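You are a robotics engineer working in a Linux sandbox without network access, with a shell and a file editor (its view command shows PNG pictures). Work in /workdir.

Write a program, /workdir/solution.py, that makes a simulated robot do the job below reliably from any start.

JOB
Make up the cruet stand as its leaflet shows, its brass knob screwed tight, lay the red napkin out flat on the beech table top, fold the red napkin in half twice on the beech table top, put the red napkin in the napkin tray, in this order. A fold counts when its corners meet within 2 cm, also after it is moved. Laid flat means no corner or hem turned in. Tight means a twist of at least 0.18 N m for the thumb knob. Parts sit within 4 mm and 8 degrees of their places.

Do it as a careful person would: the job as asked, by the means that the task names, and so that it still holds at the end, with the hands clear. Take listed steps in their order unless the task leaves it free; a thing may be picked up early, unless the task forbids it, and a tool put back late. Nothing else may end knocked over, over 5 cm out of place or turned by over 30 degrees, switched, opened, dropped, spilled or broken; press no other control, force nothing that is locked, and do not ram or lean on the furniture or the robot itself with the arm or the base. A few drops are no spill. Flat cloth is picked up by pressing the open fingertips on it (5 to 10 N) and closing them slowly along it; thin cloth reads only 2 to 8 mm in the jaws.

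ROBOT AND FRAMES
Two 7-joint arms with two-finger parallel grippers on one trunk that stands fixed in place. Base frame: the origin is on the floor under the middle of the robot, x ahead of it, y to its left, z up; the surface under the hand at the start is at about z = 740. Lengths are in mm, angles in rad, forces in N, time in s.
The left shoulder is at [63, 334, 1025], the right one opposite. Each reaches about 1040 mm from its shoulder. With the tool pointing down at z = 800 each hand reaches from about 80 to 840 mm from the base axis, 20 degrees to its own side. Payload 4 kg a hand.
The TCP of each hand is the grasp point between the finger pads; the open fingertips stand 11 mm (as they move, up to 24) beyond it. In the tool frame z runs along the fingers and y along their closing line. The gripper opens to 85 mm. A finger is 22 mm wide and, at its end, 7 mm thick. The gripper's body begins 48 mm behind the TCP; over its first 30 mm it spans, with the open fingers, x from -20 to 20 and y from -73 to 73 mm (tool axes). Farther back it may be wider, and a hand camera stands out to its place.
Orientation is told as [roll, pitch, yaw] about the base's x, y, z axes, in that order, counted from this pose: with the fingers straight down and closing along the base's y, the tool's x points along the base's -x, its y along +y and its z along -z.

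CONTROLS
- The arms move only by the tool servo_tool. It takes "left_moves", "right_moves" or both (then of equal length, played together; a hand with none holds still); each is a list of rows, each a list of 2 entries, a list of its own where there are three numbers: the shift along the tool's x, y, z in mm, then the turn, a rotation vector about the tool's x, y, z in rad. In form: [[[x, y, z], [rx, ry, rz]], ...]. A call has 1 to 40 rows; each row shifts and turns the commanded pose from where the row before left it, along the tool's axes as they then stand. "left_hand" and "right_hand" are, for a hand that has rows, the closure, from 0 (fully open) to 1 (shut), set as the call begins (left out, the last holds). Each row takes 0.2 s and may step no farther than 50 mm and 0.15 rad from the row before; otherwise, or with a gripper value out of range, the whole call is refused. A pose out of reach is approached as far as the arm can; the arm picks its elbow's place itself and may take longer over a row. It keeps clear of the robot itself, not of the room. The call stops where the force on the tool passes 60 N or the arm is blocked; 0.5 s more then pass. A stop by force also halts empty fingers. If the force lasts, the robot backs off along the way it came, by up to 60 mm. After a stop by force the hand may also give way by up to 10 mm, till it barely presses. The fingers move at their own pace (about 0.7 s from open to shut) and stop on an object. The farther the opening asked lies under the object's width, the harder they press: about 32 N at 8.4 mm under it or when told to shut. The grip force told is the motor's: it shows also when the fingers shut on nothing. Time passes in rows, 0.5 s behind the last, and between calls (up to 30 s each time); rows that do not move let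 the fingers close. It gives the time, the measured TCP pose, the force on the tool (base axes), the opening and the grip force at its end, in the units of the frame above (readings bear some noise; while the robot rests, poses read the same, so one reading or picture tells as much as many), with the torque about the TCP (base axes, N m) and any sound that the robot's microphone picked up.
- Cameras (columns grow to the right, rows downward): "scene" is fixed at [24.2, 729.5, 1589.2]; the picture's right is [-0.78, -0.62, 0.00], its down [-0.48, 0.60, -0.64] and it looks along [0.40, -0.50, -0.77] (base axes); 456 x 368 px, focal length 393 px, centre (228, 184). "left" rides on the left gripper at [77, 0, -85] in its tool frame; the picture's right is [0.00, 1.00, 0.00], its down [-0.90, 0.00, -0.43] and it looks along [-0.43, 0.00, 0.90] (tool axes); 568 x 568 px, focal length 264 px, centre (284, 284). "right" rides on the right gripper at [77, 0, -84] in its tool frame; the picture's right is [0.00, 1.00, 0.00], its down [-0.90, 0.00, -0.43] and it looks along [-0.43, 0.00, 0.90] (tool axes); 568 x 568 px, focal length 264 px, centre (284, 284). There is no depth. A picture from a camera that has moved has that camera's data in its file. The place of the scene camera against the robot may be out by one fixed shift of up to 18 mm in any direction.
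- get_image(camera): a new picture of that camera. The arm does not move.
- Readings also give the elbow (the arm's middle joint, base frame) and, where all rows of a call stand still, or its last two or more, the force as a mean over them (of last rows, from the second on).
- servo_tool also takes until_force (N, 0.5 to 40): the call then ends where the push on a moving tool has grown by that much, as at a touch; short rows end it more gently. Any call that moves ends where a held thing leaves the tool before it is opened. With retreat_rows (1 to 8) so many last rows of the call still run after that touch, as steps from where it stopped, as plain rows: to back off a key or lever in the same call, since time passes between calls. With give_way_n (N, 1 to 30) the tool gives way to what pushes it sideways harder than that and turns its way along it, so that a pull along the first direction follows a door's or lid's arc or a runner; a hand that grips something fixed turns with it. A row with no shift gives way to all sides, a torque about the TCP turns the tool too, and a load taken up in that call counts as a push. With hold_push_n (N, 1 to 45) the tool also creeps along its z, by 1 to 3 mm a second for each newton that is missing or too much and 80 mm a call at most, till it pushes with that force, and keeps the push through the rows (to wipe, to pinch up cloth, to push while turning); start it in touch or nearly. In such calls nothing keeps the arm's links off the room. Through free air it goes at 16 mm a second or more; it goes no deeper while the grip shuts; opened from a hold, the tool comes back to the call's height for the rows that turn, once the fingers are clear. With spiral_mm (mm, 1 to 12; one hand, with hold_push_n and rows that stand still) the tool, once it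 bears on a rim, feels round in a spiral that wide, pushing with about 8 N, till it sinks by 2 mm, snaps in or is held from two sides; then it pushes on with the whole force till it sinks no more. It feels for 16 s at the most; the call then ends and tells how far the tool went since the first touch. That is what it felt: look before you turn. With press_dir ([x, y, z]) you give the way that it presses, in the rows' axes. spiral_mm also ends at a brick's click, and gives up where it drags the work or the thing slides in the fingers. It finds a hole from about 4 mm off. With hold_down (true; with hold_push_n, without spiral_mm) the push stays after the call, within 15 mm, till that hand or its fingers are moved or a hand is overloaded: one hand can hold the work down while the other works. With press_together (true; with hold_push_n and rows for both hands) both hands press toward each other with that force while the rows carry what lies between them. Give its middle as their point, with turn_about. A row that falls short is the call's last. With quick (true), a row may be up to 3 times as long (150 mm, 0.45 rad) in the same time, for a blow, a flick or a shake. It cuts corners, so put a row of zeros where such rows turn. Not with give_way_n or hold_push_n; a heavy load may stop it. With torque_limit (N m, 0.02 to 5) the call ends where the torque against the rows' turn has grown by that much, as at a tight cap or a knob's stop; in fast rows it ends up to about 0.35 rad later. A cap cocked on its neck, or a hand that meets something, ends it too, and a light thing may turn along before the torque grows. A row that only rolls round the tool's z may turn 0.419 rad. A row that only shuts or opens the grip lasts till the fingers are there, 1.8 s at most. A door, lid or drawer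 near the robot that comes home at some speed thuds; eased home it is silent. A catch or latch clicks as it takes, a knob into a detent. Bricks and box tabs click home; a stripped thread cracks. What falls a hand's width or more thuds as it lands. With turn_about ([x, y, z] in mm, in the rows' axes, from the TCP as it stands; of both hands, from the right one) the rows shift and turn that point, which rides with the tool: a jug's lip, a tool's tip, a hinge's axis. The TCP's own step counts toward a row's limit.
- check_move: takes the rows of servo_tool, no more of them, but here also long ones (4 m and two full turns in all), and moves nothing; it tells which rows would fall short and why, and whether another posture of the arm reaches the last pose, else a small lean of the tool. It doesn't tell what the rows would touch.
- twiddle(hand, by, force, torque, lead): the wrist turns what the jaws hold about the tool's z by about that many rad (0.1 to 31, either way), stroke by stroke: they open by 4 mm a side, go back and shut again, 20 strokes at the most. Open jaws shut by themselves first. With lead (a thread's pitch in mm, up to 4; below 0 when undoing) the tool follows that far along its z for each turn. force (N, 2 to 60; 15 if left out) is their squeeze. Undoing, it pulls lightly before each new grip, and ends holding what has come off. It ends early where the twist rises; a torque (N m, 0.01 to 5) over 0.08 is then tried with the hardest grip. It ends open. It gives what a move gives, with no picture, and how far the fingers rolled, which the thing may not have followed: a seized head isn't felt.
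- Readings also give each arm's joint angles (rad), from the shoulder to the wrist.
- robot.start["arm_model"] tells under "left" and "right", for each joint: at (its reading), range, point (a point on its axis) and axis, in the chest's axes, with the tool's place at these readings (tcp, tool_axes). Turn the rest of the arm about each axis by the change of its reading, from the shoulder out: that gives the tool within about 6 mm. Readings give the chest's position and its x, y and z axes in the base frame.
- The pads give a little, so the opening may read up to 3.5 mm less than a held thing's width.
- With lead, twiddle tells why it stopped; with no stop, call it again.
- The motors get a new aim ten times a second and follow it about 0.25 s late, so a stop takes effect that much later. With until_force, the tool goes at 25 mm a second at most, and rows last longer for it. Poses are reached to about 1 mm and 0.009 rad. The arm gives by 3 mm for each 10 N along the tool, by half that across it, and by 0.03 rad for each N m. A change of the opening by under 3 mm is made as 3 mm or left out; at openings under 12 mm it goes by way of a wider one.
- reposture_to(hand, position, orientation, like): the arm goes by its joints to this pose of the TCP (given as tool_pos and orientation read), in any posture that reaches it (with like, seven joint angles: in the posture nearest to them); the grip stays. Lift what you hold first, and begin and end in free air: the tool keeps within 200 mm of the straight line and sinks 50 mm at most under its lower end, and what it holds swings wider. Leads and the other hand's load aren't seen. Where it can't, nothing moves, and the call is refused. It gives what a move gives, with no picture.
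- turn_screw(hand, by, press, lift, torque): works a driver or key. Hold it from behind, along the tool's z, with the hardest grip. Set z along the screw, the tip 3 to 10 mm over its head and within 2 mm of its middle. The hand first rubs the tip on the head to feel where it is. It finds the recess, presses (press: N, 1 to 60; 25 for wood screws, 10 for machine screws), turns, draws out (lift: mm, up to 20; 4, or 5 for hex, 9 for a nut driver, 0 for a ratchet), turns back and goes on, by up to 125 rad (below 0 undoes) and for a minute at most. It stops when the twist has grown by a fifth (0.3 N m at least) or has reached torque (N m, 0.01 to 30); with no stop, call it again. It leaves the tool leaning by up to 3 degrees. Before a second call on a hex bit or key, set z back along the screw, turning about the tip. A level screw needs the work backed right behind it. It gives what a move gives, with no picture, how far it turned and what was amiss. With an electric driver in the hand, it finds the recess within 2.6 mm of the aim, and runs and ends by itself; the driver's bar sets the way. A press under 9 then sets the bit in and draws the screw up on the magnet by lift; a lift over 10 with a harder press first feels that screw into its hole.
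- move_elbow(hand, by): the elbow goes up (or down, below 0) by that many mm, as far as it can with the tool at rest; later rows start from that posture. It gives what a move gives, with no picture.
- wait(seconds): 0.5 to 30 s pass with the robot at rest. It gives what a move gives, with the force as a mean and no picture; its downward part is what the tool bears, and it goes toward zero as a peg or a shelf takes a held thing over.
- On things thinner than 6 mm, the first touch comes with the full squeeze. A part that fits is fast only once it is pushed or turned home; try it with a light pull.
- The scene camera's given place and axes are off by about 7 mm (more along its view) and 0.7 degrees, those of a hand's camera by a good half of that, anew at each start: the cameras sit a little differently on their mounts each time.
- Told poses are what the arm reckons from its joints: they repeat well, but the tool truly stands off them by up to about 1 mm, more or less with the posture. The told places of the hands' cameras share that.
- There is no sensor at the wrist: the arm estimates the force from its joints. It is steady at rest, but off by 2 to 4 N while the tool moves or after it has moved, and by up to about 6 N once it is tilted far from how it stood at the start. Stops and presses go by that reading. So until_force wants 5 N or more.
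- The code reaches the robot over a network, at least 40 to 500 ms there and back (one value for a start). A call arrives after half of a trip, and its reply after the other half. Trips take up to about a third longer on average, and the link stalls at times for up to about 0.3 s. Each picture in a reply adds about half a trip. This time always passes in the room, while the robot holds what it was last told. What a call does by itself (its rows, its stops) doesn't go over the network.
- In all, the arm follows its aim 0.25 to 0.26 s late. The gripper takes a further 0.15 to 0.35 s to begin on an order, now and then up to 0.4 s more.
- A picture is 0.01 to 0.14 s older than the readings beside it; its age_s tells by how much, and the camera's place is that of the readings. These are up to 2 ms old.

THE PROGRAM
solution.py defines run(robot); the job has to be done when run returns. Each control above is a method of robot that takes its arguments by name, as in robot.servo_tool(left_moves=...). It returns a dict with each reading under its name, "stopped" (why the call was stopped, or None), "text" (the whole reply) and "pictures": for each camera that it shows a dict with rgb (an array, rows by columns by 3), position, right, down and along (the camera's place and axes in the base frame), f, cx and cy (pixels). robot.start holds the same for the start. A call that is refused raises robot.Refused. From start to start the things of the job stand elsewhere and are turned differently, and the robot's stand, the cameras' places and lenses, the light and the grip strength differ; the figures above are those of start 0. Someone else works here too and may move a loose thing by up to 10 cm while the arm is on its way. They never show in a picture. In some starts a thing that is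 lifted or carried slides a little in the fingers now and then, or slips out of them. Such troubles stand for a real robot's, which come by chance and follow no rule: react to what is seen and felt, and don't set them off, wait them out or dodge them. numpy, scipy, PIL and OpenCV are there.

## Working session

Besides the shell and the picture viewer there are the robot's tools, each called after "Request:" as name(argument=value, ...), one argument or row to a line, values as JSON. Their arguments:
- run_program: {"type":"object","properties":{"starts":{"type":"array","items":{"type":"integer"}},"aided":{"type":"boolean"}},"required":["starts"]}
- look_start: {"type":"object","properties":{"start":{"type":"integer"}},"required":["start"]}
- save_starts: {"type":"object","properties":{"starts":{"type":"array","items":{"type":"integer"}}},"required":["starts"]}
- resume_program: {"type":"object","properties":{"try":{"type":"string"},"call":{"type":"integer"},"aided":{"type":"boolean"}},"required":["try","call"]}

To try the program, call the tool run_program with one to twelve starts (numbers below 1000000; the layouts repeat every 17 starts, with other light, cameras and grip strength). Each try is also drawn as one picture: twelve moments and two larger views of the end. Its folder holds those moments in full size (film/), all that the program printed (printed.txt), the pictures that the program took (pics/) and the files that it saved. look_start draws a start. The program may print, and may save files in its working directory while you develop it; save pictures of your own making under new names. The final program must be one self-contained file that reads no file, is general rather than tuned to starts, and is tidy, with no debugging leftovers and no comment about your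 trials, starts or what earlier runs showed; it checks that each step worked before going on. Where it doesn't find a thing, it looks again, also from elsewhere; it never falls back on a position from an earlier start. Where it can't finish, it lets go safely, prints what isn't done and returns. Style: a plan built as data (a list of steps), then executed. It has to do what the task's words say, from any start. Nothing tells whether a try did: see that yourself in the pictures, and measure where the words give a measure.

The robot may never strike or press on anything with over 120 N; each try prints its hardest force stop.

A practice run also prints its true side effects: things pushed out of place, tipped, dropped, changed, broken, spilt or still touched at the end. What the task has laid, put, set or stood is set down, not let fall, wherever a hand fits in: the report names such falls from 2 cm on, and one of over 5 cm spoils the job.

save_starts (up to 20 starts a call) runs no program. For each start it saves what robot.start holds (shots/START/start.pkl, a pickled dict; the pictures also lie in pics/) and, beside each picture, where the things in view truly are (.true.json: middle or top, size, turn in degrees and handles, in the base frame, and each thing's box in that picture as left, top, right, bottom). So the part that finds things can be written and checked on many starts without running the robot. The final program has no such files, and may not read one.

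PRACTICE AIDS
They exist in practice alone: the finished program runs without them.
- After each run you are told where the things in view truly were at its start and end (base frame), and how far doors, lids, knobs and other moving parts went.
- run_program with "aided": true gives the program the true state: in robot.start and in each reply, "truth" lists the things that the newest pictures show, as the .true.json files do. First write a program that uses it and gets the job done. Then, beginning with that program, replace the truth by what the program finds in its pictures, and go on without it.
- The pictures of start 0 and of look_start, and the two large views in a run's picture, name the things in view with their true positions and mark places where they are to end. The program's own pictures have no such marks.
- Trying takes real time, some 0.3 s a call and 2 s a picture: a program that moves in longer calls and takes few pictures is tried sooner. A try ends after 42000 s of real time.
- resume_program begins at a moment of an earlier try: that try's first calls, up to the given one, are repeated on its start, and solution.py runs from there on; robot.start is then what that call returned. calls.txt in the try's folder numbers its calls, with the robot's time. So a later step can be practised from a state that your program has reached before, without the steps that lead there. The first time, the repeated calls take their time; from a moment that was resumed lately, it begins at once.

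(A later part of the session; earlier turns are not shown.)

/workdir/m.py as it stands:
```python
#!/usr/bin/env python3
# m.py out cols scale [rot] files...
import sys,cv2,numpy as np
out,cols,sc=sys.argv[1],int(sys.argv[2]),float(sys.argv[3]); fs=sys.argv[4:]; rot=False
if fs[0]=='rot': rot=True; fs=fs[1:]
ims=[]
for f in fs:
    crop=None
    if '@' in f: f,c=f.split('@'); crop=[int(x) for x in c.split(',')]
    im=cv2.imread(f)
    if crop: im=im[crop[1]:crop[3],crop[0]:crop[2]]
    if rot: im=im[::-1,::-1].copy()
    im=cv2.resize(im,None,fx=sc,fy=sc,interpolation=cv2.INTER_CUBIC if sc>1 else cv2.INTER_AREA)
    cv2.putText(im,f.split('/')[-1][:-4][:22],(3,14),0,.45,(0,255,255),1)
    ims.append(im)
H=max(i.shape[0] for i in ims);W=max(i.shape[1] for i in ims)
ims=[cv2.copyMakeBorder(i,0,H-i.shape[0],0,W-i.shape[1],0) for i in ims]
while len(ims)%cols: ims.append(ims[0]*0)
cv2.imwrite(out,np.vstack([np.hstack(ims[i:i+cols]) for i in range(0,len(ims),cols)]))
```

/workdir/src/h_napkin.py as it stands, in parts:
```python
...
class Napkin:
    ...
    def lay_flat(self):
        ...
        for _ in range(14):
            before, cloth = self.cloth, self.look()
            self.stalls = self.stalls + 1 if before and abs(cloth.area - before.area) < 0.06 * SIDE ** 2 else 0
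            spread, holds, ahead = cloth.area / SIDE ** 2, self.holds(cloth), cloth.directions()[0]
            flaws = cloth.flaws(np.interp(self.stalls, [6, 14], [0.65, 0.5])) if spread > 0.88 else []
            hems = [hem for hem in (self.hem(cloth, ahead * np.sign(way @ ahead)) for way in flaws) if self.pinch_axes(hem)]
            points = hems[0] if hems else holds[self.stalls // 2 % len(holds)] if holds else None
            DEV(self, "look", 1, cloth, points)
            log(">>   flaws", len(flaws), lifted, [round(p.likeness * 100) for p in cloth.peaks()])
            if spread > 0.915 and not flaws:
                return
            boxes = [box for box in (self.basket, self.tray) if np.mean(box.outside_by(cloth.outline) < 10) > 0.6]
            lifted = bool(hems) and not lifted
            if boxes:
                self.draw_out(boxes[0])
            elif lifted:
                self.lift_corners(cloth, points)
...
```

Request:
run_program(
  starts=[91,92,93,94,95,96,97,98,99,100,101,102],
  aided=true,
)

```text
start 91: the program ran to its end; ended at 1524 s after 736 calls; force stops 0; side effects: none; picture: runs/169_start91/film.png
truly, at the start (base frame, mm): cruet stand middle [614.0, 238.0, 803.0], turned -89.0 degrees; handle post middle [415.0, 352.0, 796.0], turned -95.0 degrees; salt shaker middle [335.0, 126.0, 778.0], turned -148.0 degrees; pepper shaker middle [453.0, 258.0, 778.0], turned 80.0 degrees; sesame oil cruet middle [471.0, 168.0, 784.0], turned 32.0 degrees; rice vinegar cruet middle [530.0, 38.0, 784.0], turned -152.0 degrees; thumb knob middle [401.0, 398.0, 751.0], turned -5.0 degrees; red napkin middle [812.0, -315.0, 770.0], its own corners [[823.0, -186.0, 759.0], [705.0, -331.0, 756.0], [821.0, -448.0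, 757.0], [915.0, -295.0, 757.0]], 32% lying open; beech table top top [648.0, -50.0, 740.0], turned -90.0 degrees; napkin tray top [458.0, -370.0, 745.0], turned -90.0 degrees; napkin tray middle [458.0, -370.0, 754.0], turned -90.0 degrees; peg board middle [385.0, 355.0, 755.0], turned -95.0 degrees; linen basket middle [810.0, -315.0, 758.0], turned -123.0 degrees
truly, at the end (base frame, mm): cruet stand middle [612.0, 343.0, 803.0], turned -81.0 degrees; handle post middle [612.0, 344.0, 810.0], turned -82.0 degrees; salt shaker middle [566.0, 375.0, 790.0], turned 138.0 degrees; pepper shaker middle [579.0, 298.0, 790.0], turned 134.0 degrees; sesame oil cruet middle [644.0, 388.0, 796.0], turned -94.0 degrees; rice vinegar cruet middle [657.0, 310.0, 796.0], turned -8.0 degrees; thumb knob middle [612.0, 343.0, 865.0], turned 70.0 degrees; red napkin middle [505.0, 40.0, 743.0], its own corners [[344.0, -116.0, 741.0], [655.0, -113.0, 741.0], [660.0, 184.0, 753.0], [359.0, 186.0, 753.0]], 92% lying open; beech table top top [648.0, -50.0, 740.0], turned -90.0 degrees; napkin tray top [458.0, -370.0, 745.0], turned -90.0 degrees; leaflet middle [868.0, 214.0, 873.0], turned -89.0 degrees; linen basket middle [811.0, -315.0, 758.0], turned -123.0 degrees; peg board middle [385.0, 355.0, 755.0], turned -95.0 degrees; napkin tray middle [458.0, -370.0, 754.0], turned -90.0 degrees
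All steps are done.
Trouble with 'fold1': the fingers did not take the corners cleanly
Trouble with 'fold1': the fingers did not take the corners cleanly

start 92: the program ran to its end; ended at 1446 s after 756 calls; force stops 0; side effects: none; picture: runs/169_start92/film.png
truly, at the start (base frame, mm): cruet stand middle [691.0, 426.0, 803.0], turned -15.0 degrees; handle post middle [480.0, 469.0, 796.0], turned -109.0 degrees; salt shaker middle [400.0, 250.0, 778.0], turned -143.0 degrees; pepper shaker middle [570.0, 485.0, 778.0], turned -13.0 degrees; sesame oil cruet middle [482.0, 147.0, 784.0], turned 74.0 degrees; rice vinegar cruet middle [404.0, 377.0, 784.0], turned 89.0 degrees; thumb knob middle [642.0, 244.0, 751.0], turned -66.0 degrees; red napkin middle [789.0, -300.0, 770.0], its own corners [[721.0, -189.0, 759.0], [712.0, -376.0, 756.0], [875.0, -402.0, 757.0], [860.0, -223.0, 757.0]], 32% lying open; beech table top top [698.0, 50.0, 740.0], turned -90.0 degrees; napkin tray top [508.0, -270.0, 745.0], turned -90.0 degrees; peg board middle [451.0, 479.0, 755.0], turned -109.0 degrees; napkin tray middle [508.0, -270.0, 754.0], turned -90.0 degrees; leaflet middle [914.0, 211.0, 873.0], turned -85.0 degrees
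truly, at the end (base frame, mm): cruet stand middle [691.0, 426.0, 803.0], turned -15.0 degrees; handle post middle [691.0, 425.0, 810.0], turned -95.0 degrees; salt shaker middle [642.0, 398.0, 790.0], turned -120.0 degrees; pepper shaker middle [717.0, 377.0, 790.0], turned 110.0 degrees; sesame oil cruet middle [664.0, 474.0, 796.0], turned 18.0 degrees; rice vinegar cruet middle [739.0, 453.0, 796.0], turned -49.0 degrees; thumb knob middle [691.0, 426.0, 865.0], turned -51.0 degrees; red napkin middle [513.0, -282.0, 750.0], its own corners [[602.0, -215.0, 755.0], [577.0, -198.0, 757.0], [579.0, -199.0, 746.0], [581.0, -209.0, 746.0]], 26% lying open; beech table top top [698.0, 50.0, 740.0], turned -90.0 degrees; napkin tray top [508.0, -270.0, 745.0], turned -90.0 degrees; peg board middle [451.0, 479.0, 755.0], turned -109.0 degrees
All steps are done.

start 93: the program ran to its end; ended at 1897 s after 1119 calls; force stops 0; side effects: tt napkin on the floor; picture: runs/169_start93/film.png
truly, at the start (base frame, mm): cruet stand middle [722.0, 333.0, 803.0], turned 86.0 degrees; handle post middle [576.0, 414.0, 796.0], turned -94.0 degrees; salt shaker middle [560.0, 324.0, 778.0], turned 139.0 degrees; pepper shaker middle [465.0, 137.0, 778.0], turned -166.0 degrees; sesame oil cruet middle [462.0, 338.0, 784.0], turned 166.0 degrees; rice vinegar cruet middle [605.0, 94.0, 784.0], turned 30.0 degrees; thumb knob middle [544.0, 172.0, 751.0], turned 118.0 degrees; red napkin middle [842.0, -280.0, 770.0], its own corners [[729.0, -217.0, 759.0], [812.0, -384.0, 756.0], [966.0, -328.0, 757.0], [867.0, -178.0, 757.0]], 32% lying open; beech table top top [748.0, 0.0, 740.0], turned -90.0 degrees; napkin tray top [558.0, -320.0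, 745.0], turned -90.0 degrees; napkin tray middle [558.0, -320.0, 754.0], turned -90.0 degrees; peg board middle [546.0, 416.0, 755.0], turned -94.0 degrees
truly, at the end (base frame, mm): cruet stand middle [726.0, 395.0, 803.0], turned 92.0 degrees; handle post middle [727.0, 395.0, 810.0], turned -83.0 degrees; salt shaker middle [767.0, 357.0, 790.0], turned -72.0 degrees; pepper shaker middle [764.0, 435.0, 790.0], turned 58.0 degrees; sesame oil cruet middle [689.0, 354.0, 796.0], turned -127.0 degrees; rice vinegar cruet middle [686.0, 433.0, 796.0], turned -16.0 degrees; thumb knob middle [726.0, 395.0, 865.0], turned 138.0 degrees; red napkin middle [370.0, -250.0, 12.0], its own corners [[357.0, -154.0, 3.0], [563.0, -279.0, 13.0], [304.0, -333.0, 7.0], [185.0, -224.0, 20.0]], 42% lying open; beech table top top [748.0, 0.0, 740.0], turned -90.0 degrees; napkin tray top [558.0, -320.0, 745.0], turned -90.0 degrees
All steps are done.
Trouble with 'fold1': the napkin is not in the right hand
Trouble with 'flat': the napkin was not found
Trouble with 'flat': the napkin was not found
Trouble with 'flat': the napkin was not found
Trouble with 'flat': the napkin was not found
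Trouble with 'flat': the napkin was not found
Trouble with 'flat': the napkin was not found
Trouble with 'flat': the napkin was not found
Trouble with 'flat': the napkin was not found
Trouble with 'flat': the napkin was not found
Trouble with 'flat': the napkin was not found
Trouble with 'flat': the napkin was not found
Trouble with 'flat': the napkin was not found
Trouble with 'flat': the napkin was not found
Trouble with 'flat': the napkin was not found
Trouble with 'flat': the napkin was not found
Trouble with 'flat': the napkin was not found
Trouble with 'flat': the napkin was not found
Trouble with 'flat': the napkin was not found
Trouble with 'flat': the napkin was not found
Trouble with 'flat': the napkin was not found
Trouble with 'flat': the napkin was not found
Trouble with 'flat': the napkin was not found
Trouble with 'flat': the napkin was not found
Trouble with 'flat': the napkin was not found
Trouble with 'flat': the napkin was not found
Trouble with 'flat': the napkin was not found

start 94: the program ran to its end; ended at 1643 s after 709 calls; force stops 0; side effects: tt napkin is still touched; picture: runs/169_start94/film.png
truly, at the start (base frame, mm): cruet stand middle [713.0, 286.0, 803.0], turned -107.0 degrees; handle post middle [474.0, 369.0, 796.0], turned -90.0 degrees; salt shaker middle [661.0, 56.0, 778.0], turned -145.0 degrees; pepper shaker middle [393.0, 155.0, 778.0], turned 102.0 degrees; sesame oil cruet middle [511.0, 15.0, 784.0], turned -92.0 degrees; rice vinegar cruet middle [544.0, 281.0, 784.0], turned -110.0 degrees; thumb knob middle [389.0, 411.0, 756.0], turned -48.0 degrees; red napkin middle [860.0, -357.0, 770.0], its own corners [[746.0, -296.0, 759.0], [832.0, -462.0, 756.0], [985.0, -403.0, 757.0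], [883.0, -255.0, 757.0]], 32% lying open; beech table top top [698.0, -50.0, 740.0], turned -90.0 degrees; napkin tray top [508.0, -370.0, 745.0], turned -90.0 degrees; napkin tray middle [508.0, -370.0, 754.0], turned -90.0 degrees; peg board middle [444.0, 369.0, 755.0], turned -90.0 degrees
truly, at the end (base frame, mm): cruet stand middle [711.0, 346.0, 803.0], turned -114.0 degrees; handle post middle [711.0, 346.0, 810.0], turned -97.0 degrees; salt shaker middle [691.0, 398.0, 790.0], turned 148.0 degrees; pepper shaker middle [659.0, 325.0, 790.0], turned 125.0 degrees; sesame oil cruet middle [763.0, 366.0, 796.0], turned 111.0 degrees; rice vinegar cruet middle [731.0, 294.0, 796.0], turned -4.0 degrees; thumb knob middle [711.0, 346.0, 865.0], turned -47.0 degrees; red napkin middle [517.0, 38.0, 743.0], its own corners [[682.0, 165.0, 741.0], [382.0, 132.0, 740.0], [368.0, -85.0, 742.0], [642.0, -78.0, 741.0]], 85% lying open; beech table top top [698.0, -50.0, 740.0], turned -90.0 degrees; peg board middle [444.0, 369.0, 755.0], turned -90.0 degrees; napkin tray middle [508.0, -370.0, 754.0], turned -90.0 degrees
All steps are done.

start 95: the program ran to its end; ended at 1587 s after 787 calls; force stops 0; side effects: tt napkin is still touched; picture: runs/169_start95/film.png
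truly, at the start (base frame, mm): cruet stand middle [633.0, 317.0, 803.0], turned -4.0 degrees; handle post middle [464.0, 329.0, 796.0], turned -92.0 degrees; salt shaker middle [339.0, 191.0, 778.0], turned -53.0 degrees; pepper shaker middle [556.0, 151.0, 778.0], turned -170.0 degrees; sesame oil cruet middle [529.0, 69.0, 784.0], turned -12.0 degrees; rice vinegar cruet middle [448.0, 1.0, 784.0], turned 9.0 degrees; thumb knob middle [353.0, 390.0, 751.0], turned -68.0 degrees; red napkin middle [722.0, -320.0, 770.0], its own corners [[682.0, -197.0, 759.0], [629.0, -377.0, 756.0], [782.0, -439.0, 757.0], [809.0, -262.0, 757.0]], 32% lying open; beech table top top [648.0, -50.0, 740.0], turned -90.0 degrees; napkin tray top [458.0, -370.0, 745.0], turned -90.0 degrees; napkin tray middle [458.0, -370.0, 754.0], turned -90.0 degrees; peg board middle [434.0, 330.0, 755.0], turned -92.0 degrees; linen basket middle [721.0, -321.0, 758.0], turned -100.0 degrees
truly, at the end (base frame, mm): cruet stand middle [631.0, 346.0, 803.0], turned -4.0 degrees; handle post middle [630.0, 346.0, 810.0], turned -82.0 degrees; salt shaker middle [589.0, 309.0, 790.0], turned -15.0 degrees; pepper shaker middle [668.0, 304.0, 790.0], turned -35.0 degrees; sesame oil cruet middle [595.0, 388.0, 796.0], turned -79.0 degrees; rice vinegar cruet middle [674.0, 382.0, 796.0], turned -133.0 degrees; thumb knob middle [631.0, 346.0, 865.0], turned -4.0 degrees; red napkin middle [474.0, 56.0, 1028.0], its own corners [[418.0, 39.0, 1055.0], [482.0, -81.0, 1061.0], [468.0, 9.0, 846.0], [416.0, 121.0, 1035.0]], 23% lying open; beech table top top [648.0, -50.0, 740.0], turned -90.0 degrees; napkin tray top [458.0, -370.0, 745.0], turned -90.0 degrees; peg board middle [434.0,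 330.0, 755.0], turned -92.0 degrees
All steps are done.

start 96: the program ran to its end; ended at 1532 s after 722 calls; force stops 0; side effects: tt napkin is still touched; picture: runs/169_start96/film.png
truly, at the start (base frame, mm): cruet stand middle [611.0, 259.0, 803.0], turned -75.0 degrees; handle post middle [358.0, 446.0, 796.0], turned -90.0 degrees; salt shaker middle [397.0, 312.0, 778.0], turned -30.0 degrees; pepper shaker middle [563.0, 85.0, 778.0], turned 154.0 degrees; sesame oil cruet middle [321.0, 279.0, 784.0], turned -99.0 degrees; rice vinegar cruet middle [333.0, 134.0, 784.0], turned 38.0 degrees; thumb knob middle [450.0, 394.0, 751.0], turned -83.0 degrees; red napkin middle [721.0, -228.0, 770.0], its own corners [[686.0, -103.0, 759.0], [626.0, -280.0, 756.0], [775.0, -350.0, 757.0], [810.0, -174.0, 757.0]], 32% lying open; beech table top top [598.0, 0.0, 740.0], turned -90.0 degrees; napkin tray top [408.0, -320.0, 745.0], turned -90.0 degrees; napkin tray middle [408.0, -320.0, 754.0], turned -90.0 degrees; linen basket middle [719.0, -229.0, 758.0], turned -102.0 degrees; leaflet middle [827.0, 230.0, 873.0], turned -90.0 degrees; peg board middle [328.0, 446.0, 755.0], turned -90.0 degrees
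truly, at the end (base frame, mm): cruet stand middle [611.0, 394.0, 803.0], turned -76.0 degrees; handle post middle [611.0, 394.0, 810.0], turned -98.0 degrees; salt shaker middle [563.0, 422.0, 790.0], turned -35.0 degrees; pepper shaker middle [583.0, 346.0, 790.0], turned -147.0 degrees; sesame oil cruet middle [639.0, 442.0, 796.0], turned 114.0 degrees; rice vinegar cruet middle [658.0, 366.0, 796.0], turned -180.0 degrees; thumb knob middle [611.0, 394.0, 865.0], turned -123.0 degrees; red napkin middle [500.0, 106.0, 743.0], its own corners [[666.0, -20.0, 740.0], [363.0, -52.0, 742.0], [345.0, 248.0, 751.0], [646.0, 245.0, 740.0]], 91% lying open; beech table top top [598.0, 0.0, 740.0], turned -90.0 degrees; napkin tray top [408.0, -320.0, 745.0], turned -90.0 degrees; leaflet middle [827.0, 230.0, 873.0], turned -90.0 degrees; linen basket middle [720.0, -228.0, 758.0], turned -103.0 degrees; peg board middle [328.0, 446.0, 755.0], turned -90.0 degrees; napkin tray middle [408.0, -320.0, 754.0], turned -90.0 degrees
Trouble with 'put the sesame oil cruet in its well': stopped in row 3 (left hand): the held thing left the tool; the commanded pose is now the measured one
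All steps are done.
Trouble with 'fold1': the fingers took too much or too little of the corners

start 97: the program ran to its end; ended at 723 s after 285 calls; force stops 0; side effects: none; picture: runs/169_start97/film.png
truly, at the start (base frame, mm): cruet stand middle [590.0, 252.0, 803.0], turned -155.0 degrees; handle post middle [467.0, 420.0, 796.0], turned -74.0 degrees; salt shaker middle [394.0, 246.0, 778.0], turned 158.0 degrees; pepper shaker middle [336.0, 480.0, 778.0], turned 87.0 degrees; sesame oil cruet middle [319.0, 317.0, 784.0], turned 26.0 degrees; rice vinegar cruet middle [383.0, 64.0, 784.0], turned -24.0 degrees; thumb knob middle [335.0, 191.0, 751.0], turned 137.0 degrees; red napkin middle [720.0, -308.0, 770.0], its own corners [[713.0, -179.0, 759.0], [615.0, -338.0, 756.0], [746.0, -439.0, 757.0], [819.0, -275.0, 757.0]], 32% lying open; beech table top top [598.0, 0.0, 740.0], turned -90.0 degrees; napkin tray top [408.0, -320.0, 745.0], turned -90.0 degrees; peg board middle [438.0, 412.0, 755.0], turned -74.0 degrees; leaflet middle [815.0, 256.0, 873.0], turned -95.0 degrees; napkin tray middle [408.0, -320.0, 754.0], turned -90.0 degrees; linen basket middle [718.0, -309.0, 758.0], turned -115.0 degrees
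truly, at the end (base frame, mm): cruet stand middle [593.0, 252.0, 803.0], turned -25.0 degrees; handle post middle [593.0, 251.0, 810.0], turned 48.0 degrees; salt shaker middle [394.0, 246.0, 778.0], turned 158.0 degrees; pepper shaker middle [336.0, 480.0, 778.0], turned 87.0 degrees; sesame oil cruet middle [645.0, 271.0, 796.0], turned -116.0 degrees; rice vinegar cruet middle [613.0, 200.0, 796.0], turned 89.0 degrees; thumb knob middle [593.0, 252.0, 865.0], turned -147.0 degrees; red napkin middle [720.0, -308.0, 770.0], its own corners [[713.0, -179.0, 759.0], [615.0, -338.0, 756.0], [746.0, -439.0, 757.0], [819.0, -275.0, 757.0]], 32% lying open; beech table top top [598.0, 0.0, 740.0], turned -90.0 degrees; napkin tray top [408.0, -320.0, 745.0], turned -90.0 degrees; leaflet middle [815.0, 256.0, 873.0], turned -95.0 degrees; peg board middle [438.0, 412.0, 755.0], turned -74.0 degrees; napkin tray middle [408.0, -320.0, 754.0], turned -90.0 degrees; splash collar middle [373.0, -615.0, 753.0], turned -90.0 degrees
Trouble with 'put the sesame oil cruet in its well': the sesame oil cruet does not sit in its place
Trouble with 'put the sesame oil cruet in its well': the sesame oil cruet does not sit in its place
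Trouble with 'put the sesame oil cruet in its well': the sesame oil cruet does not sit in its place
Not done: put the sesame oil cruet in its well; put the pepper shaker in its well; put the salt shaker in its well; make room on the beech top; make sure the knob is tight; check the cruet stand; find the tray and the basket

start 98: the program ran to its end; ended at 1457 s after 800 calls; force stops 0; side effects: tt napkin is still touched; picture: runs/169_start98/film.png
truly, at the start (base frame, mm): cruet stand middle [671.0, 417.0, 803.0], turned 101.0 degrees; handle post middle [466.0, 494.0, 796.0], turned -102.0 degrees; salt shaker middle [585.0, 541.0, 778.0], turned -48.0 degrees; pepper shaker middle [565.0, 174.0, 778.0], turned 53.0 degrees; sesame oil cruet middle [415.0, 179.0, 784.0], turned 151.0 degrees; rice vinegar cruet middle [404.0, 423.0, 784.0], turned 0.0 degrees; thumb knob middle [404.0, 589.0, 751.0], turned 107.0 degrees; red napkin middle [766.0, -114.0, 770.0], its own corners [[735.0, 12.0, 759.0], [669.0, -163.0, 756.0], [816.0, -238.0, 757.0], [857.0, -63.0, 757.0]], 32% lying open; beech table top top [698.0, 100.0, 740.0], turned -90.0 degrees; napkin tray top [508.0, -220.0, 745.0], turned -90.0 degrees; napkin tray middle [508.0, -220.0, 754.0], turned -90.0 degrees; linen basket middle [764.0, -115.0, 758.0], turned -104.0 degrees; peg board middle [436.0, 500.0, 755.0], turned -102.0 degrees
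truly, at the end (base frame, mm): cruet stand middle [673.0, 495.0, 803.0], turned 101.0 degrees; handle post middle [672.0, 494.0, 810.0], turned -118.0 degrees; salt shaker middle [717.0, 464.0, 790.0], turned 102.0 degrees; pepper shaker middle [702.0, 540.0, 790.0], turned -74.0 degrees; sesame oil cruet middle [642.0, 449.0, 796.0], turned -149.0 degrees; rice vinegar cruet middle [627.0, 524.0, 796.0], turned -30.0 degrees; thumb knob middle [673.0, 495.0, 865.0], turned -93.0 degrees; red napkin middle [502.0, 226.0, 745.0], its own corners [[605.0, 55.0, 741.0], [628.0, 341.0, 757.0], [419.0, 349.0, 741.0], [399.0, 99.0, 740.0]], 72% lying open; beech table top top [698.0, 100.0, 740.0], turned -90.0 degrees; peg board middle [436.0, 500.0, 755.0], turned -102.0 degrees; napkin tray middle [508.0, -220.0, 754.0], turned -90.0 degrees; linen basket middle [764.0, -115.0, 758.0], turned -105.0 degrees
All steps are done.

start 99: the program ran to its end; ended at 1521 s after 785 calls; force stops 0; side effects: tt napkin is still touched; picture: runs/169_start99/film.png
truly, at the start (base frame, mm): cruet stand middle [667.0, 110.0, 803.0], turned -113.0 degrees; handle post middle [538.0, 392.0, 796.0], turned -74.0 degrees; salt shaker middle [517.0, 266.0, 778.0], turned 53.0 degrees; pepper shaker middle [479.0, 37.0, 778.0], turned 44.0 degrees; sesame oil cruet middle [444.0, 277.0, 784.0], turned -143.0 degrees; rice vinegar cruet middle [600.0, 284.0, 784.0], turned 17.0 degrees; thumb knob middle [612.0, 341.0, 751.0], turned -60.0 degrees; red napkin middle [798.0, -372.0, 770.0], its own corners [[808.0, -242.0, 759.0], [691.0, -388.0, 756.0], [808.0, -504.0, 757.0], [901.0, -351.0, 757.0]], 32% lying open; beech table top top [698.0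, -50.0, 740.0], turned -90.0 degrees; napkin tray top [508.0, -370.0, 745.0], turned -90.0 degrees; napkin tray middle [508.0, -370.0, 754.0], turned -90.0 degrees; peg board middle [509.0, 383.0, 755.0], turned -74.0 degrees
truly, at the end (base frame, mm): cruet stand middle [672.0, 346.0, 803.0], turned -108.0 degrees; handle post middle [672.0, 346.0, 810.0], turned -9.0 degrees; salt shaker middle [646.0, 396.0, 790.0], turned -8.0 degrees; pepper shaker middle [622.0, 321.0, 790.0], turned 94.0 degrees; sesame oil cruet middle [722.0, 371.0, 796.0], turned 62.0 degrees; rice vinegar cruet middle [697.0, 296.0, 796.0], turned 128.0 degrees; thumb knob middle [672.0, 346.0, 865.0], turned -26.0 degrees; red napkin middle [555.0, 24.0, 939.0], its own corners [[519.0, 169.0, 1071.0], [547.0, 165.0, 788.0], [569.0, -117.0, 804.0], [533.0, -91.0, 1065.0]], 12% lying open; beech table top top [698.0, -50.0, 740.0], turned -90.0 degrees; napkin tray top [508.0, -370.0, 745.0], turned -90.0 degrees; peg board middle [509.0, 383.0, 755.0], turned -74.0 degrees
Trouble with 'put the pepper shaker in its well': the pepper shaker is not between the fingers
All steps are done.

start 100: the program ran to its end; ended at 1534 s after 693 calls; force stops 0; side effects: tt napkin is still touched; picture: runs/169_start100/film.png
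truly, at the start (base frame, mm): cruet stand middle [669.0, 289.0, 803.0], turned 38.0 degrees; handle post middle [435.0, 493.0, 796.0], turned -93.0 degrees; salt shaker middle [427.0, 377.0, 778.0], turned -131.0 degrees; pepper shaker middle [499.0, 169.0, 778.0], turned 22.0 degrees; sesame oil cruet middle [603.0, 469.0, 784.0], turned -74.0 degrees; rice vinegar cruet middle [436.0, 311.0, 784.0], turned -118.0 degrees; thumb knob middle [355.0, 541.0, 751.0], turned 91.0 degrees; red napkin middle [724.0, -161.0, 770.0], its own corners [[630.0, -71.0, 759.0], [669.0, -254.0, 756.0], [833.0, -238.0, 757.0], [773.0, -68.0, 757.0]], 31% lying open; beech table top top [648.0, 50.0, 740.0], turned -90.0 degrees; napkin tray top [458.0, -270.0, 745.0], turned -90.0 degrees; napkin tray middle [458.0, -270.0, 754.0], turned -90.0 degrees; linen basket middle [723.0, -162.0, 758.0], turned -72.0 degrees; peg board middle [406.0, 495.0, 755.0], turned -94.0 degrees
truly, at the end (base frame, mm): cruet stand middle [670.0, 445.0, 803.0], turned 45.0 degrees; handle post middle [669.0, 445.0, 810.0], turned -91.0 degrees; salt shaker middle [669.0, 389.0, 790.0], turned -34.0 degrees; pepper shaker middle [726.0, 443.0, 790.0], turned -159.0 degrees; sesame oil cruet middle [615.0, 444.0, 796.0], turned -82.0 degrees; rice vinegar cruet middle [671.0, 500.0, 796.0], turned 107.0 degrees; thumb knob middle [670.0, 445.0, 865.0], turned 135.0 degrees; red napkin middle [519.0, 164.0, 742.0], its own corners [[366.0, 322.0, 754.0], [367.0, 11.0, 741.0], [667.0, 4.0, 740.0], [652.0, 308.0, 740.0]], 96% lying open; beech table top top [648.0, 50.0, 740.0], turned -90.0 degrees; linen basket middle [721.0, -163.0, 758.0], turned -71.0 degrees; leaflet middle [882.0, 300.0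, 873.0], turned -90.0 degrees; peg board middle [406.0, 495.0, 755.0], turned -94.0 degrees; napkin tray middle [458.0, -270.0, 754.0], turned -90.0 degrees
All steps are done.

start 101: the program ran to its end; ended at 1551 s after 698 calls; force stops 0; side effects: tt napkin is still touched; picture: runs/169_start101/film.png
truly, at the start (base frame, mm): cruet stand middle [702.0, 248.0, 803.0], turned -81.0 degrees; handle post middle [561.0, 331.0, 796.0], turned -88.0 degrees; salt shaker middle [431.0, 136.0, 778.0], turned -94.0 degrees; pepper shaker middle [549.0, 237.0, 778.0], turned -71.0 degrees; sesame oil cruet middle [449.0, 38.0, 784.0], turned 39.0 degrees; rice vinegar cruet middle [577.0, 98.0, 784.0], turned 77.0 degrees; thumb knob middle [634.0, 85.0, 751.0], turned -90.0 degrees; red napkin middle [793.0, -384.0, 770.0], its own corners [[738.0, -266.0, 759.0], [707.0, -451.0, 756.0], [866.0, -495.0, 757.0], [872.0, -316.0, 757.0]], 31% lying open; beech table top top [748.0, -100.0, 740.0], turned -90.0 degrees; napkin tray top [558.0, -420.0, 745.0], turned -90.0 degrees; peg board middle [531.0, 330.0, 755.0], turned -88.0 degrees; napkin tray middle [558.0, -420.0, 754.0], turned -90.0 degrees
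truly, at the end (base frame, mm): cruet stand middle [706.0, 290.0, 803.0], turned -82.0 degrees; handle post middle [706.0, 290.0, 810.0], turned -97.0 degrees; salt shaker middle [661.0, 324.0, 790.0], turned -154.0 degrees; pepper shaker middle [673.0, 246.0, 790.0], turned -34.0 degrees; sesame oil cruet middle [739.0, 334.0, 796.0], turned -89.0 degrees; rice vinegar cruet middle [751.0, 257.0, 796.0], turned -140.0 degrees; thumb knob middle [706.0, 290.0, 865.0], turned -101.0 degrees; red napkin middle [591.0, -12.0, 747.0], its own corners [[438.0, 106.0, 750.0], [437.0, -130.0, 757.0], [745.0, -171.0, 742.0], [715.0, 105.0, 752.0]], 89% lying open; beech table top top [748.0, -100.0, 740.0], turned -90.0 degrees; napkin tray top [558.0, -420.0, 745.0], turned -90.0 degrees; napkin tray middle [558.0, -420.0, 754.0], turned -90.0 degrees; linen basket middle [790.0, -385.0, 758.0], turned -93.0 degrees
All steps are done.

start 102: the program ran to its end; ended at 1511 s after 821 calls; force stops 0; side effects: none; picture: runs/169_start102/film.png
truly, at the start (base frame, mm): cruet stand middle [625.0, 358.0, 803.0], turned -108.0 degrees; handle post middle [487.0, 543.0, 796.0], turned -90.0 degrees; salt shaker middle [344.0, 370.0, 778.0], turned -42.0 degrees; pepper shaker middle [376.0, 288.0, 778.0], turned 62.0 degrees; sesame oil cruet middle [481.0, 378.0, 784.0], turned -110.0 degrees; rice vinegar cruet middle [376.0, 443.0, 784.0], turned -11.0 degrees; thumb knob middle [441.0, 585.0, 751.0], turned -153.0 degrees; red napkin middle [765.0, -213.0, 770.0], its own corners [[749.0, -84.0, 759.0], [663.0, -251.0, 756.0], [801.0, -341.0, 757.0], [862.0, -172.0, 757.0]], 32% lying open; beech table top top [648.0, 100.0, 740.0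], turned -90.0 degrees; napkin tray top [458.0, -220.0, 745.0], turned -90.0 degrees; napkin tray middle [458.0, -220.0, 754.0], turned -90.0 degrees; peg board middle [457.0, 543.0, 755.0], turned -90.0 degrees; linen basket middle [764.0, -213.0, 758.0], turned -111.0 degrees; leaflet middle [848.0, 332.0, 873.0], turned -89.0 degrees
truly, at the end (base frame, mm): cruet stand middle [627.0, 495.0, 803.0], turned -108.0 degrees; handle post middle [627.0, 494.0, 810.0], turned -67.0 degrees; salt shaker middle [601.0, 545.0, 790.0], turned -102.0 degrees; pepper shaker middle [577.0, 469.0, 790.0], turned 85.0 degrees; sesame oil cruet middle [676.0, 520.0, 796.0], turned 62.0 degrees; rice vinegar cruet middle [652.0, 445.0, 796.0], turned 117.0 degrees; thumb knob middle [627.0, 495.0, 865.0], turned -72.0 degrees; red napkin middle [466.0, 110.0, 743.0], its own corners [[593.0, -47.0, 750.0], [642.0, 229.0, 741.0], [342.0, 293.0, 742.0], [318.0, 2.0, 741.0]], 90% lying open; beech table top top [648.0, 100.0, 740.0], turned -90.0 degrees; napkin tray top [458.0, -220.0, 745.0], turned -90.0 degrees; napkin tray middle [458.0, -220.0, 754.0], turned -90.0 degrees; linen basket middle [764.0, -210.0, 758.0], turned -111.0 degrees; peg board middle [457.0, 543.0, 755.0], turned -90.0 degrees; splash collar middle [423.0, -515.0, 753.0], turned -90.0 degrees
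All steps are done.
```

```bash
cd /workdir; cat gl.sh; for s in 91 92 93 94 95 96 98 99 100 101 102; do echo "--- $s"; grep -E '^>> (==|RESULT)|^!!' runs/169_start$s/log.txt | grep -v "was not found" | sed -e 's/>> == //; s/>> //; s/ real /@/; s/ min//; s/: True call/ ok/' | cut -c1-90 | head -30 | tr '\n' '|'; echo; done
```

```text
#!/bin/bash
# gl.sh RUNPREFIX [pattern]: the marked lines of the logs
for d in /workdir/runs/$1*; do echo "## $(basename $d)"; grep -h "${2:-^>>\|^!!}" $d/log.txt | sed 's/, /,/g' | cut -c1-${3:-190}; done
--- 91
cruet done 6@13|flat ok 338@18|!! FAILED fold1 366 the fingers did not take the corners cleanly|fold1: False call 375@21|flat ok 466@27|!! FAILED fold1 487 the fingers did not take the corners cleanly|fold1: False call 496@28|flat ok 499@28|fold1 ok 547@32|check1 ok 552@32|RESULT1 20|fold2 ok 610@36|check2 ok 622@37|RESULT2 42|stow ok 649@39|check3 ok 660@40|RESULT3 70|!! TIME CAP|
--- 92
cruet done 6@13|flat ok 585@34|fold1 ok 638@38|check1 ok 644@38|RESULT1 18|fold2 ok 703@43|check2 ok 715@43|RESULT2 32|stow ok 739@45|check3 ok 750@45|RESULT3 30|!! TIME CAP|
--- 93
cruet done 6@13|flat ok 523@27|!! FAILED fold1 543 the napkin is not in the right hand|fold1: False call 560@30|flat: False call 664@37|flat: False call 682@38|flat: False call 700@38|flat: False call 718@38|flat: False call 736@39|flat: False call 754@39|flat: False call 774@39|flat: False call 794@40|flat: False call 812@40|flat: False call 830@40|flat: False call 848@41|flat: False call 866@41|flat: False call 884@41|flat: False call 902@41|flat: False call 920@42|flat: False call 939@42|flat: False call 957@42|flat: False call 975@43|flat: False call 994@43|flat: False call 1013@43|flat: False call 1031@44|flat: False call 1049@44|flat: False call 1067@44|flat: False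 call 1085@44|flat: False call 1103@45|!! TIME CAP|
--- 94
cruet done 6@15|!! TIME CAP|
--- 95
cruet done 6@15|flat ok 529@27|fold1 ok 576@30|check1 ok 581@31|RESULT1 8|fold2 ok 637@34|check2 ok 650@34|RESULT2 42|stow ok 680@38|check3 ok 690@38|RESULT3 53|!! TIME CAP|
--- 96
!! FAILED put the sesame oil cruet in its well 155 stopped in row 3 (left hand): the held |cruet done 6@15|flat ok 485@27|!! FAILED fold1 521 the fingers took too much or too little of the corners|fold1: False call 530@30|flat ok 585@34|fold1 ok 641@39|check1 ok 646@39|RESULT1 44|!! TIME CAP|
--- 98
cruet done 6@12|flat ok 478@25|fold1 ok 524@28|check1 ok 530@28|RESULT1 11|fold2 ok 585@31|check2 ok 601@32|RESULT2 44|stow ok 627@34|check3 ok 637@34|RESULT3 57|!! TIME CAP|
--- 99
!! FAILED put the pepper shaker in its well 175 the pepper shaker is not between the finge|cruet done 6@14|flat ok 586@32|fold1 ok 631@35|check1 ok 637@35|RESULT1 11|fold2 ok 690@39|check2 ok 702@39|RESULT2 158|!! TIME CAP|
--- 100
cruet done 6@14|!! TIME CAP|
--- 101
cruet done 6@12|!! TIME CAP|
--- 102
cruet done 6@13|!! TIME CAP|
```

```bash
cd /workdir && for s in 91 92 93 94 95 96 98 99 100 101 102; do echo "--- $s"; grep -E '^>> look|flaws|== flat' runs/169_start$s/log.txt | head -40| sed -e 's/>> look call //; s/ t [0-9.]* open//; s/ area / a/; s/ \[\[.*//; s/ order.*//; s/>>   flaws/ f/; s/False/-/; s/True/L/; s/, /,/g; s/>> == flat.*/ FLAT/' | cut -c1-40 | tr '\n' '|' | sed 's/| f/ f/g'; echo; done; cat cz.py
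```

```text
--- 91
269 0.32 a0.288 f 0 - [12,7,0,9,0,0,4]|295 0.62 a0.58 f 0 - [46,88,41,18]|338 0.95 a0.922 f 0 - [89,87,67,90]| FLAT|381 0.97 a0.917 f 1 - [90,89,14,0,89]|425 0.89 a0.854 f 0 L [90,87,29,1,90]|466 1.0 a0.964 f 0 - [87,87,79,86]| FLAT|499 1.0 a0.975 f 0 - [86,86,86,86]| FLAT|670 0.29 a0.271 f 0 - [38,55,53,0]|698 0.48 a0.447 32 [440,115,741] [32,49, f 0 - [32,83,17,17]|
--- 92
270 0.32 a0.268 f 0 - [6,6,0,0,0,0,3,13]|291 0.42 a0.365 f 0 - [42,83,28,0]|332 0.62 a0.577 f 0 - [5,0,84,6]|375 0.86 a0.82 f 0 - [69,2,76,65]|419 0.96 a0.911 f 1 - [79,80,25,84]|453 0.91 a0.867 f 0 L [84,83,0,10,83]|501 0.97 a0.926 f 1 - [57,83,71,87]|543 0.96 a0.906 f 0 L [81,86,79,86]|585 0.99 a0.939 f 0 - [75,79,80,85]| FLAT|
--- 93
303 0.32 a0.297 f 0 - [14,1,0,0,4,0,14]|332 0.46 a0.427 f 0 - [18,85,2,2,8]|373 0.57 a0.514 f 0 - [30,87,88,0]|413 0.93 a0.897 f 0 - [90,79,84,81]|453 0.97 a0.93 f 1 - [89,23,83,89]|484 0.89 a0.851 f 0 L [88,1,58,86]|523 0.97 a0.934 f 0 - [85,67,76,88]| FLAT|563 0.44 a0.399 f 0 - [0,0,25,21,0]|607 0.46 a0.433 f 0 - [8,24,7,6,34,9,0]| FLAT| FLAT| FLAT| FLAT| FLAT| FLAT| FLAT| FLAT| FLAT| FLAT| FLAT| FLAT| FLAT| FLAT| FLAT| FLAT| FLAT| FLAT| FLAT| FLAT| FLAT|
--- 94
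324 0.32 a0.25 f 0 - [0,3,18,0,13,1,9,0,17]|347 0.48 a0.445 f 0 - [38,86,0,39,6,0]|386 0.6 a0.549 f 0 - [29,77,43,0]|426 0.97 a0.93 f 1 - [89,81,40,87]|464 0.93 a0.9 f 2 L [86,55,44,0,88]|504 0.98 a0.944 f 1 - [87,82,32,6,87]|534 0.95 a0.916 f 2 L [85,44,42,0,86]|583 0.97 a0.947 f 1 - [90,81,36,87]|625 0.95 a0.916 f 1 L [87,85,37,85]|672 0.9 a0.855 f 0 - [36,78,42,0,30]|
--- 95
347 0.32 a0.284 f 0 - [1,0,10,0,2,0,5,8]|367 0.47 a0.432 f 0 - [5,87,1,0]|413 0.64 a0.597 f 0 - [52,86,88,8,10]|452 0.96 a0.926 f 1 - [83,85,83,53]|483 0.94 a0.9 f 0 L [85,85,86,75]|529 0.98 a0.936 f 0 - [86,86,83,83]| FLAT|700 0.29 a0.248 f 0 - [0,0,0,12,2]|723 0.24 a0.219 21 [454,83,744] [-16,-2, f 0 - [52,68,42,19]|744 0.29 a0.273 f 0 - [27,40,0,7]|770 0.27 a0.24 03 [327,50,741] [-33,25,9 f 0 - [28,5,0]|
--- 96
331 0.32 a0.287 f 0 - [0,8,0,2,0,7,9,0]|365 0.36 a0.319 f 0 - [57,85,21,2]|405 0.7 a0.672 f 0 - [23,87,89,56]|444 0.63 a0.6 f 0 - [8,0,10,66,88]|485 0.96 a0.933 f 0 - [84,78,71,82]| FLAT|534 0.81 a0.767 f 0 - [61,87,29,39]|585 0.96 a0.938 f 0 - [87,83,69,82]| FLAT|651 0.53 a0.496 23 [565,316,741] [-24,1, f 0 - [25,23,25,72]|690 0.43 a0.408 23 [435,255,741] [14,14, f 0 - [55,65,54,31]|
--- 98
283 0.32 a0.28 f 0 - [0,17,9,7,0,0,0,16,26]|304 0.53 a0.488 f 0 - [48,86,21,0]|353 0.61 a0.574 f 0 - [56,5,0,0,87]|397 0.96 a0.909 f 2 - [64,85,62,87]|435 0.9 a0.866 f 0 L [87,18,9,87]|478 0.97 a0.938 f 0 - [91,79,72,85]| FLAT|648 0.28 a0.203 f 0 - [0,82,36,34]|673 0.29 a0.266 f 0 - [78,35,13,27]|702 0.42 a0.377 f 0 - [0,0,83,12,2,0,0,30]|742 0.47 a0.436 f 0 - [50,9,12,18,18]|784 0.8 a0.763 f 0 - [37,14,0,64,44]|
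--- 99
333 0.32 a0.232 f 0 - [9,11,0,12]|357 0.48 a0.432 f 0 - [41,83,48,23]|397 0.66 a0.617 f 0 - [16,8,2,5,88]|436 0.77 a0.736 f 0 - [87,84,40,0,53]|477 0.77 a0.74 f 0 - [88,84,27,29]|517 0.54 a0.498 f 0 - [45,34,0,87,0,1]|556 0.98 a0.939 f 1 - [78,27,84,88]|586 0.96 a0.925 f 0 L [74,81,83,85]| FLAT|705 0.26 a0.244 f 0 - [20,22,45,30]|730 0.51 a0.484 f 0 - [20,54,14,45,9]|772 0.5 a0.473 f 0 - [85,15,87]|
--- 100
283 0.31 a0.295 f 0 - [12,0,5,0,7,4,2,12]|304 0.47 a0.437 f 0 - [7,84,15,0,0]|344 0.61 a0.571 f 0 - [29,86,89,0]|386 0.9 a0.853 f 0 - [31,88,82,19]|427 0.94 a0.901 f 2 - [32,88,83,56]|461 0.9 a0.852 f 0 L [23,89,80,73]|511 0.89 a0.847 f 0 - [31,78,30,89]|552 0.96 a0.917 f 1 - [82,88,0,35,83]|587 0.94 a0.902 f 1 L [86,87,30,80]|630 0.9 a0.852 f 0 - [50,82,26,14]|671 0.98 a0.94 f 1 - [70,87,18,82]|
--- 101
279 0.31 a0.261 f 0 - [14,2,13,1,12,8]|300 0.43 a0.397 f 0 - [9,88,1,0,1]|338 0.6 a0.566 f 0 - [18,47,32,0]|377 0.91 a0.874 f 0 - [89,15,50,73]|416 0.96 a0.92 f 1 - [89,81,41,65]|446 0.94 a0.907 f 1 L [88,88,41,76]|486 0.97 a0.95 f 1 - [90,88,31,31,88]|516 0.92 a0.9 f 2 L [89,7,30,30,87]|555 0.92 a0.894 f 1 - [90,0,84,25,86]|592 0.87 a0.836 f 0 L [87,0,17,14,89]|633 0.62 a0.592 f 0 - [41,33,0,9]|675 0.88 a0.846 f 0 - [91,32,41,91]|
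--- 102
324 0.32 a0.275 f 0 - [3,9,6,0,0,11,0,0]|349 0.52 a0.476 f 0 - [72,47,0,31,18]|389 0.5 a0.453 f 0 - [27,13,9,87]|431 0.91 a0.867 f 0 - [86,62,44,16]|469 0.91 a0.876 f 0 - [78,79,27,39]|510 0.94 a0.909 f 0 - [85,76,81,83]|551 0.94 a0.898 f 1 - [82,82,83,12,6]|589 0.89 a0.852 f 0 L [55,84,69,30]|631 0.84 a0.793 f 0 - [73,22,0,5,18]|676 0.93 a0.888 f 2 - [83,21,0,73,20]|711 0.91 a0.875 f 0 L [48,43,75,1,0]|753 0.89 a0.834 f 0 - [20,31,76,2,0]|792 0.95 a0.922 f 3 - [40,58,45,86]|
import sys,glob,cv2,numpy as np
ims=[]
for r in sys.argv[2:]:
  for f in sorted(glob.glob(f'runs/{r}*/s[0-9]*.png')):
    im=cv2.imread(f)
    if 'strip' in f: continue
    im=cv2.resize(im[190:430,164:404] if im.shape[0]==568 else im,(320,320),interpolation=cv2.INTER_CUBIC)
    im=np.clip(im.astype(np.float32)**0.85*2.6,0,255).astype(np.uint8)
    cv2.putText(im,r+f.split('/')[-1][3:-4],(3,14),0,.5,(0,0,0),1); ims.append(im)
c=int(sys.argv[1]); ims+=[ims[0]*0]*(-len(ims)%c)
cv2.imwrite('v/a.png',np.vstack([np.hstack(ims[i:i+c]) for i in range(0,len(ims),c)]))
```

```bash
cd /workdir && python3 m.py v/a.png 7 0.68 $(ls runs/169_start94/s*look.png | head -14) $(ls runs/169_start100/s*look.png | head -14)
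```

```text
(no output)
```

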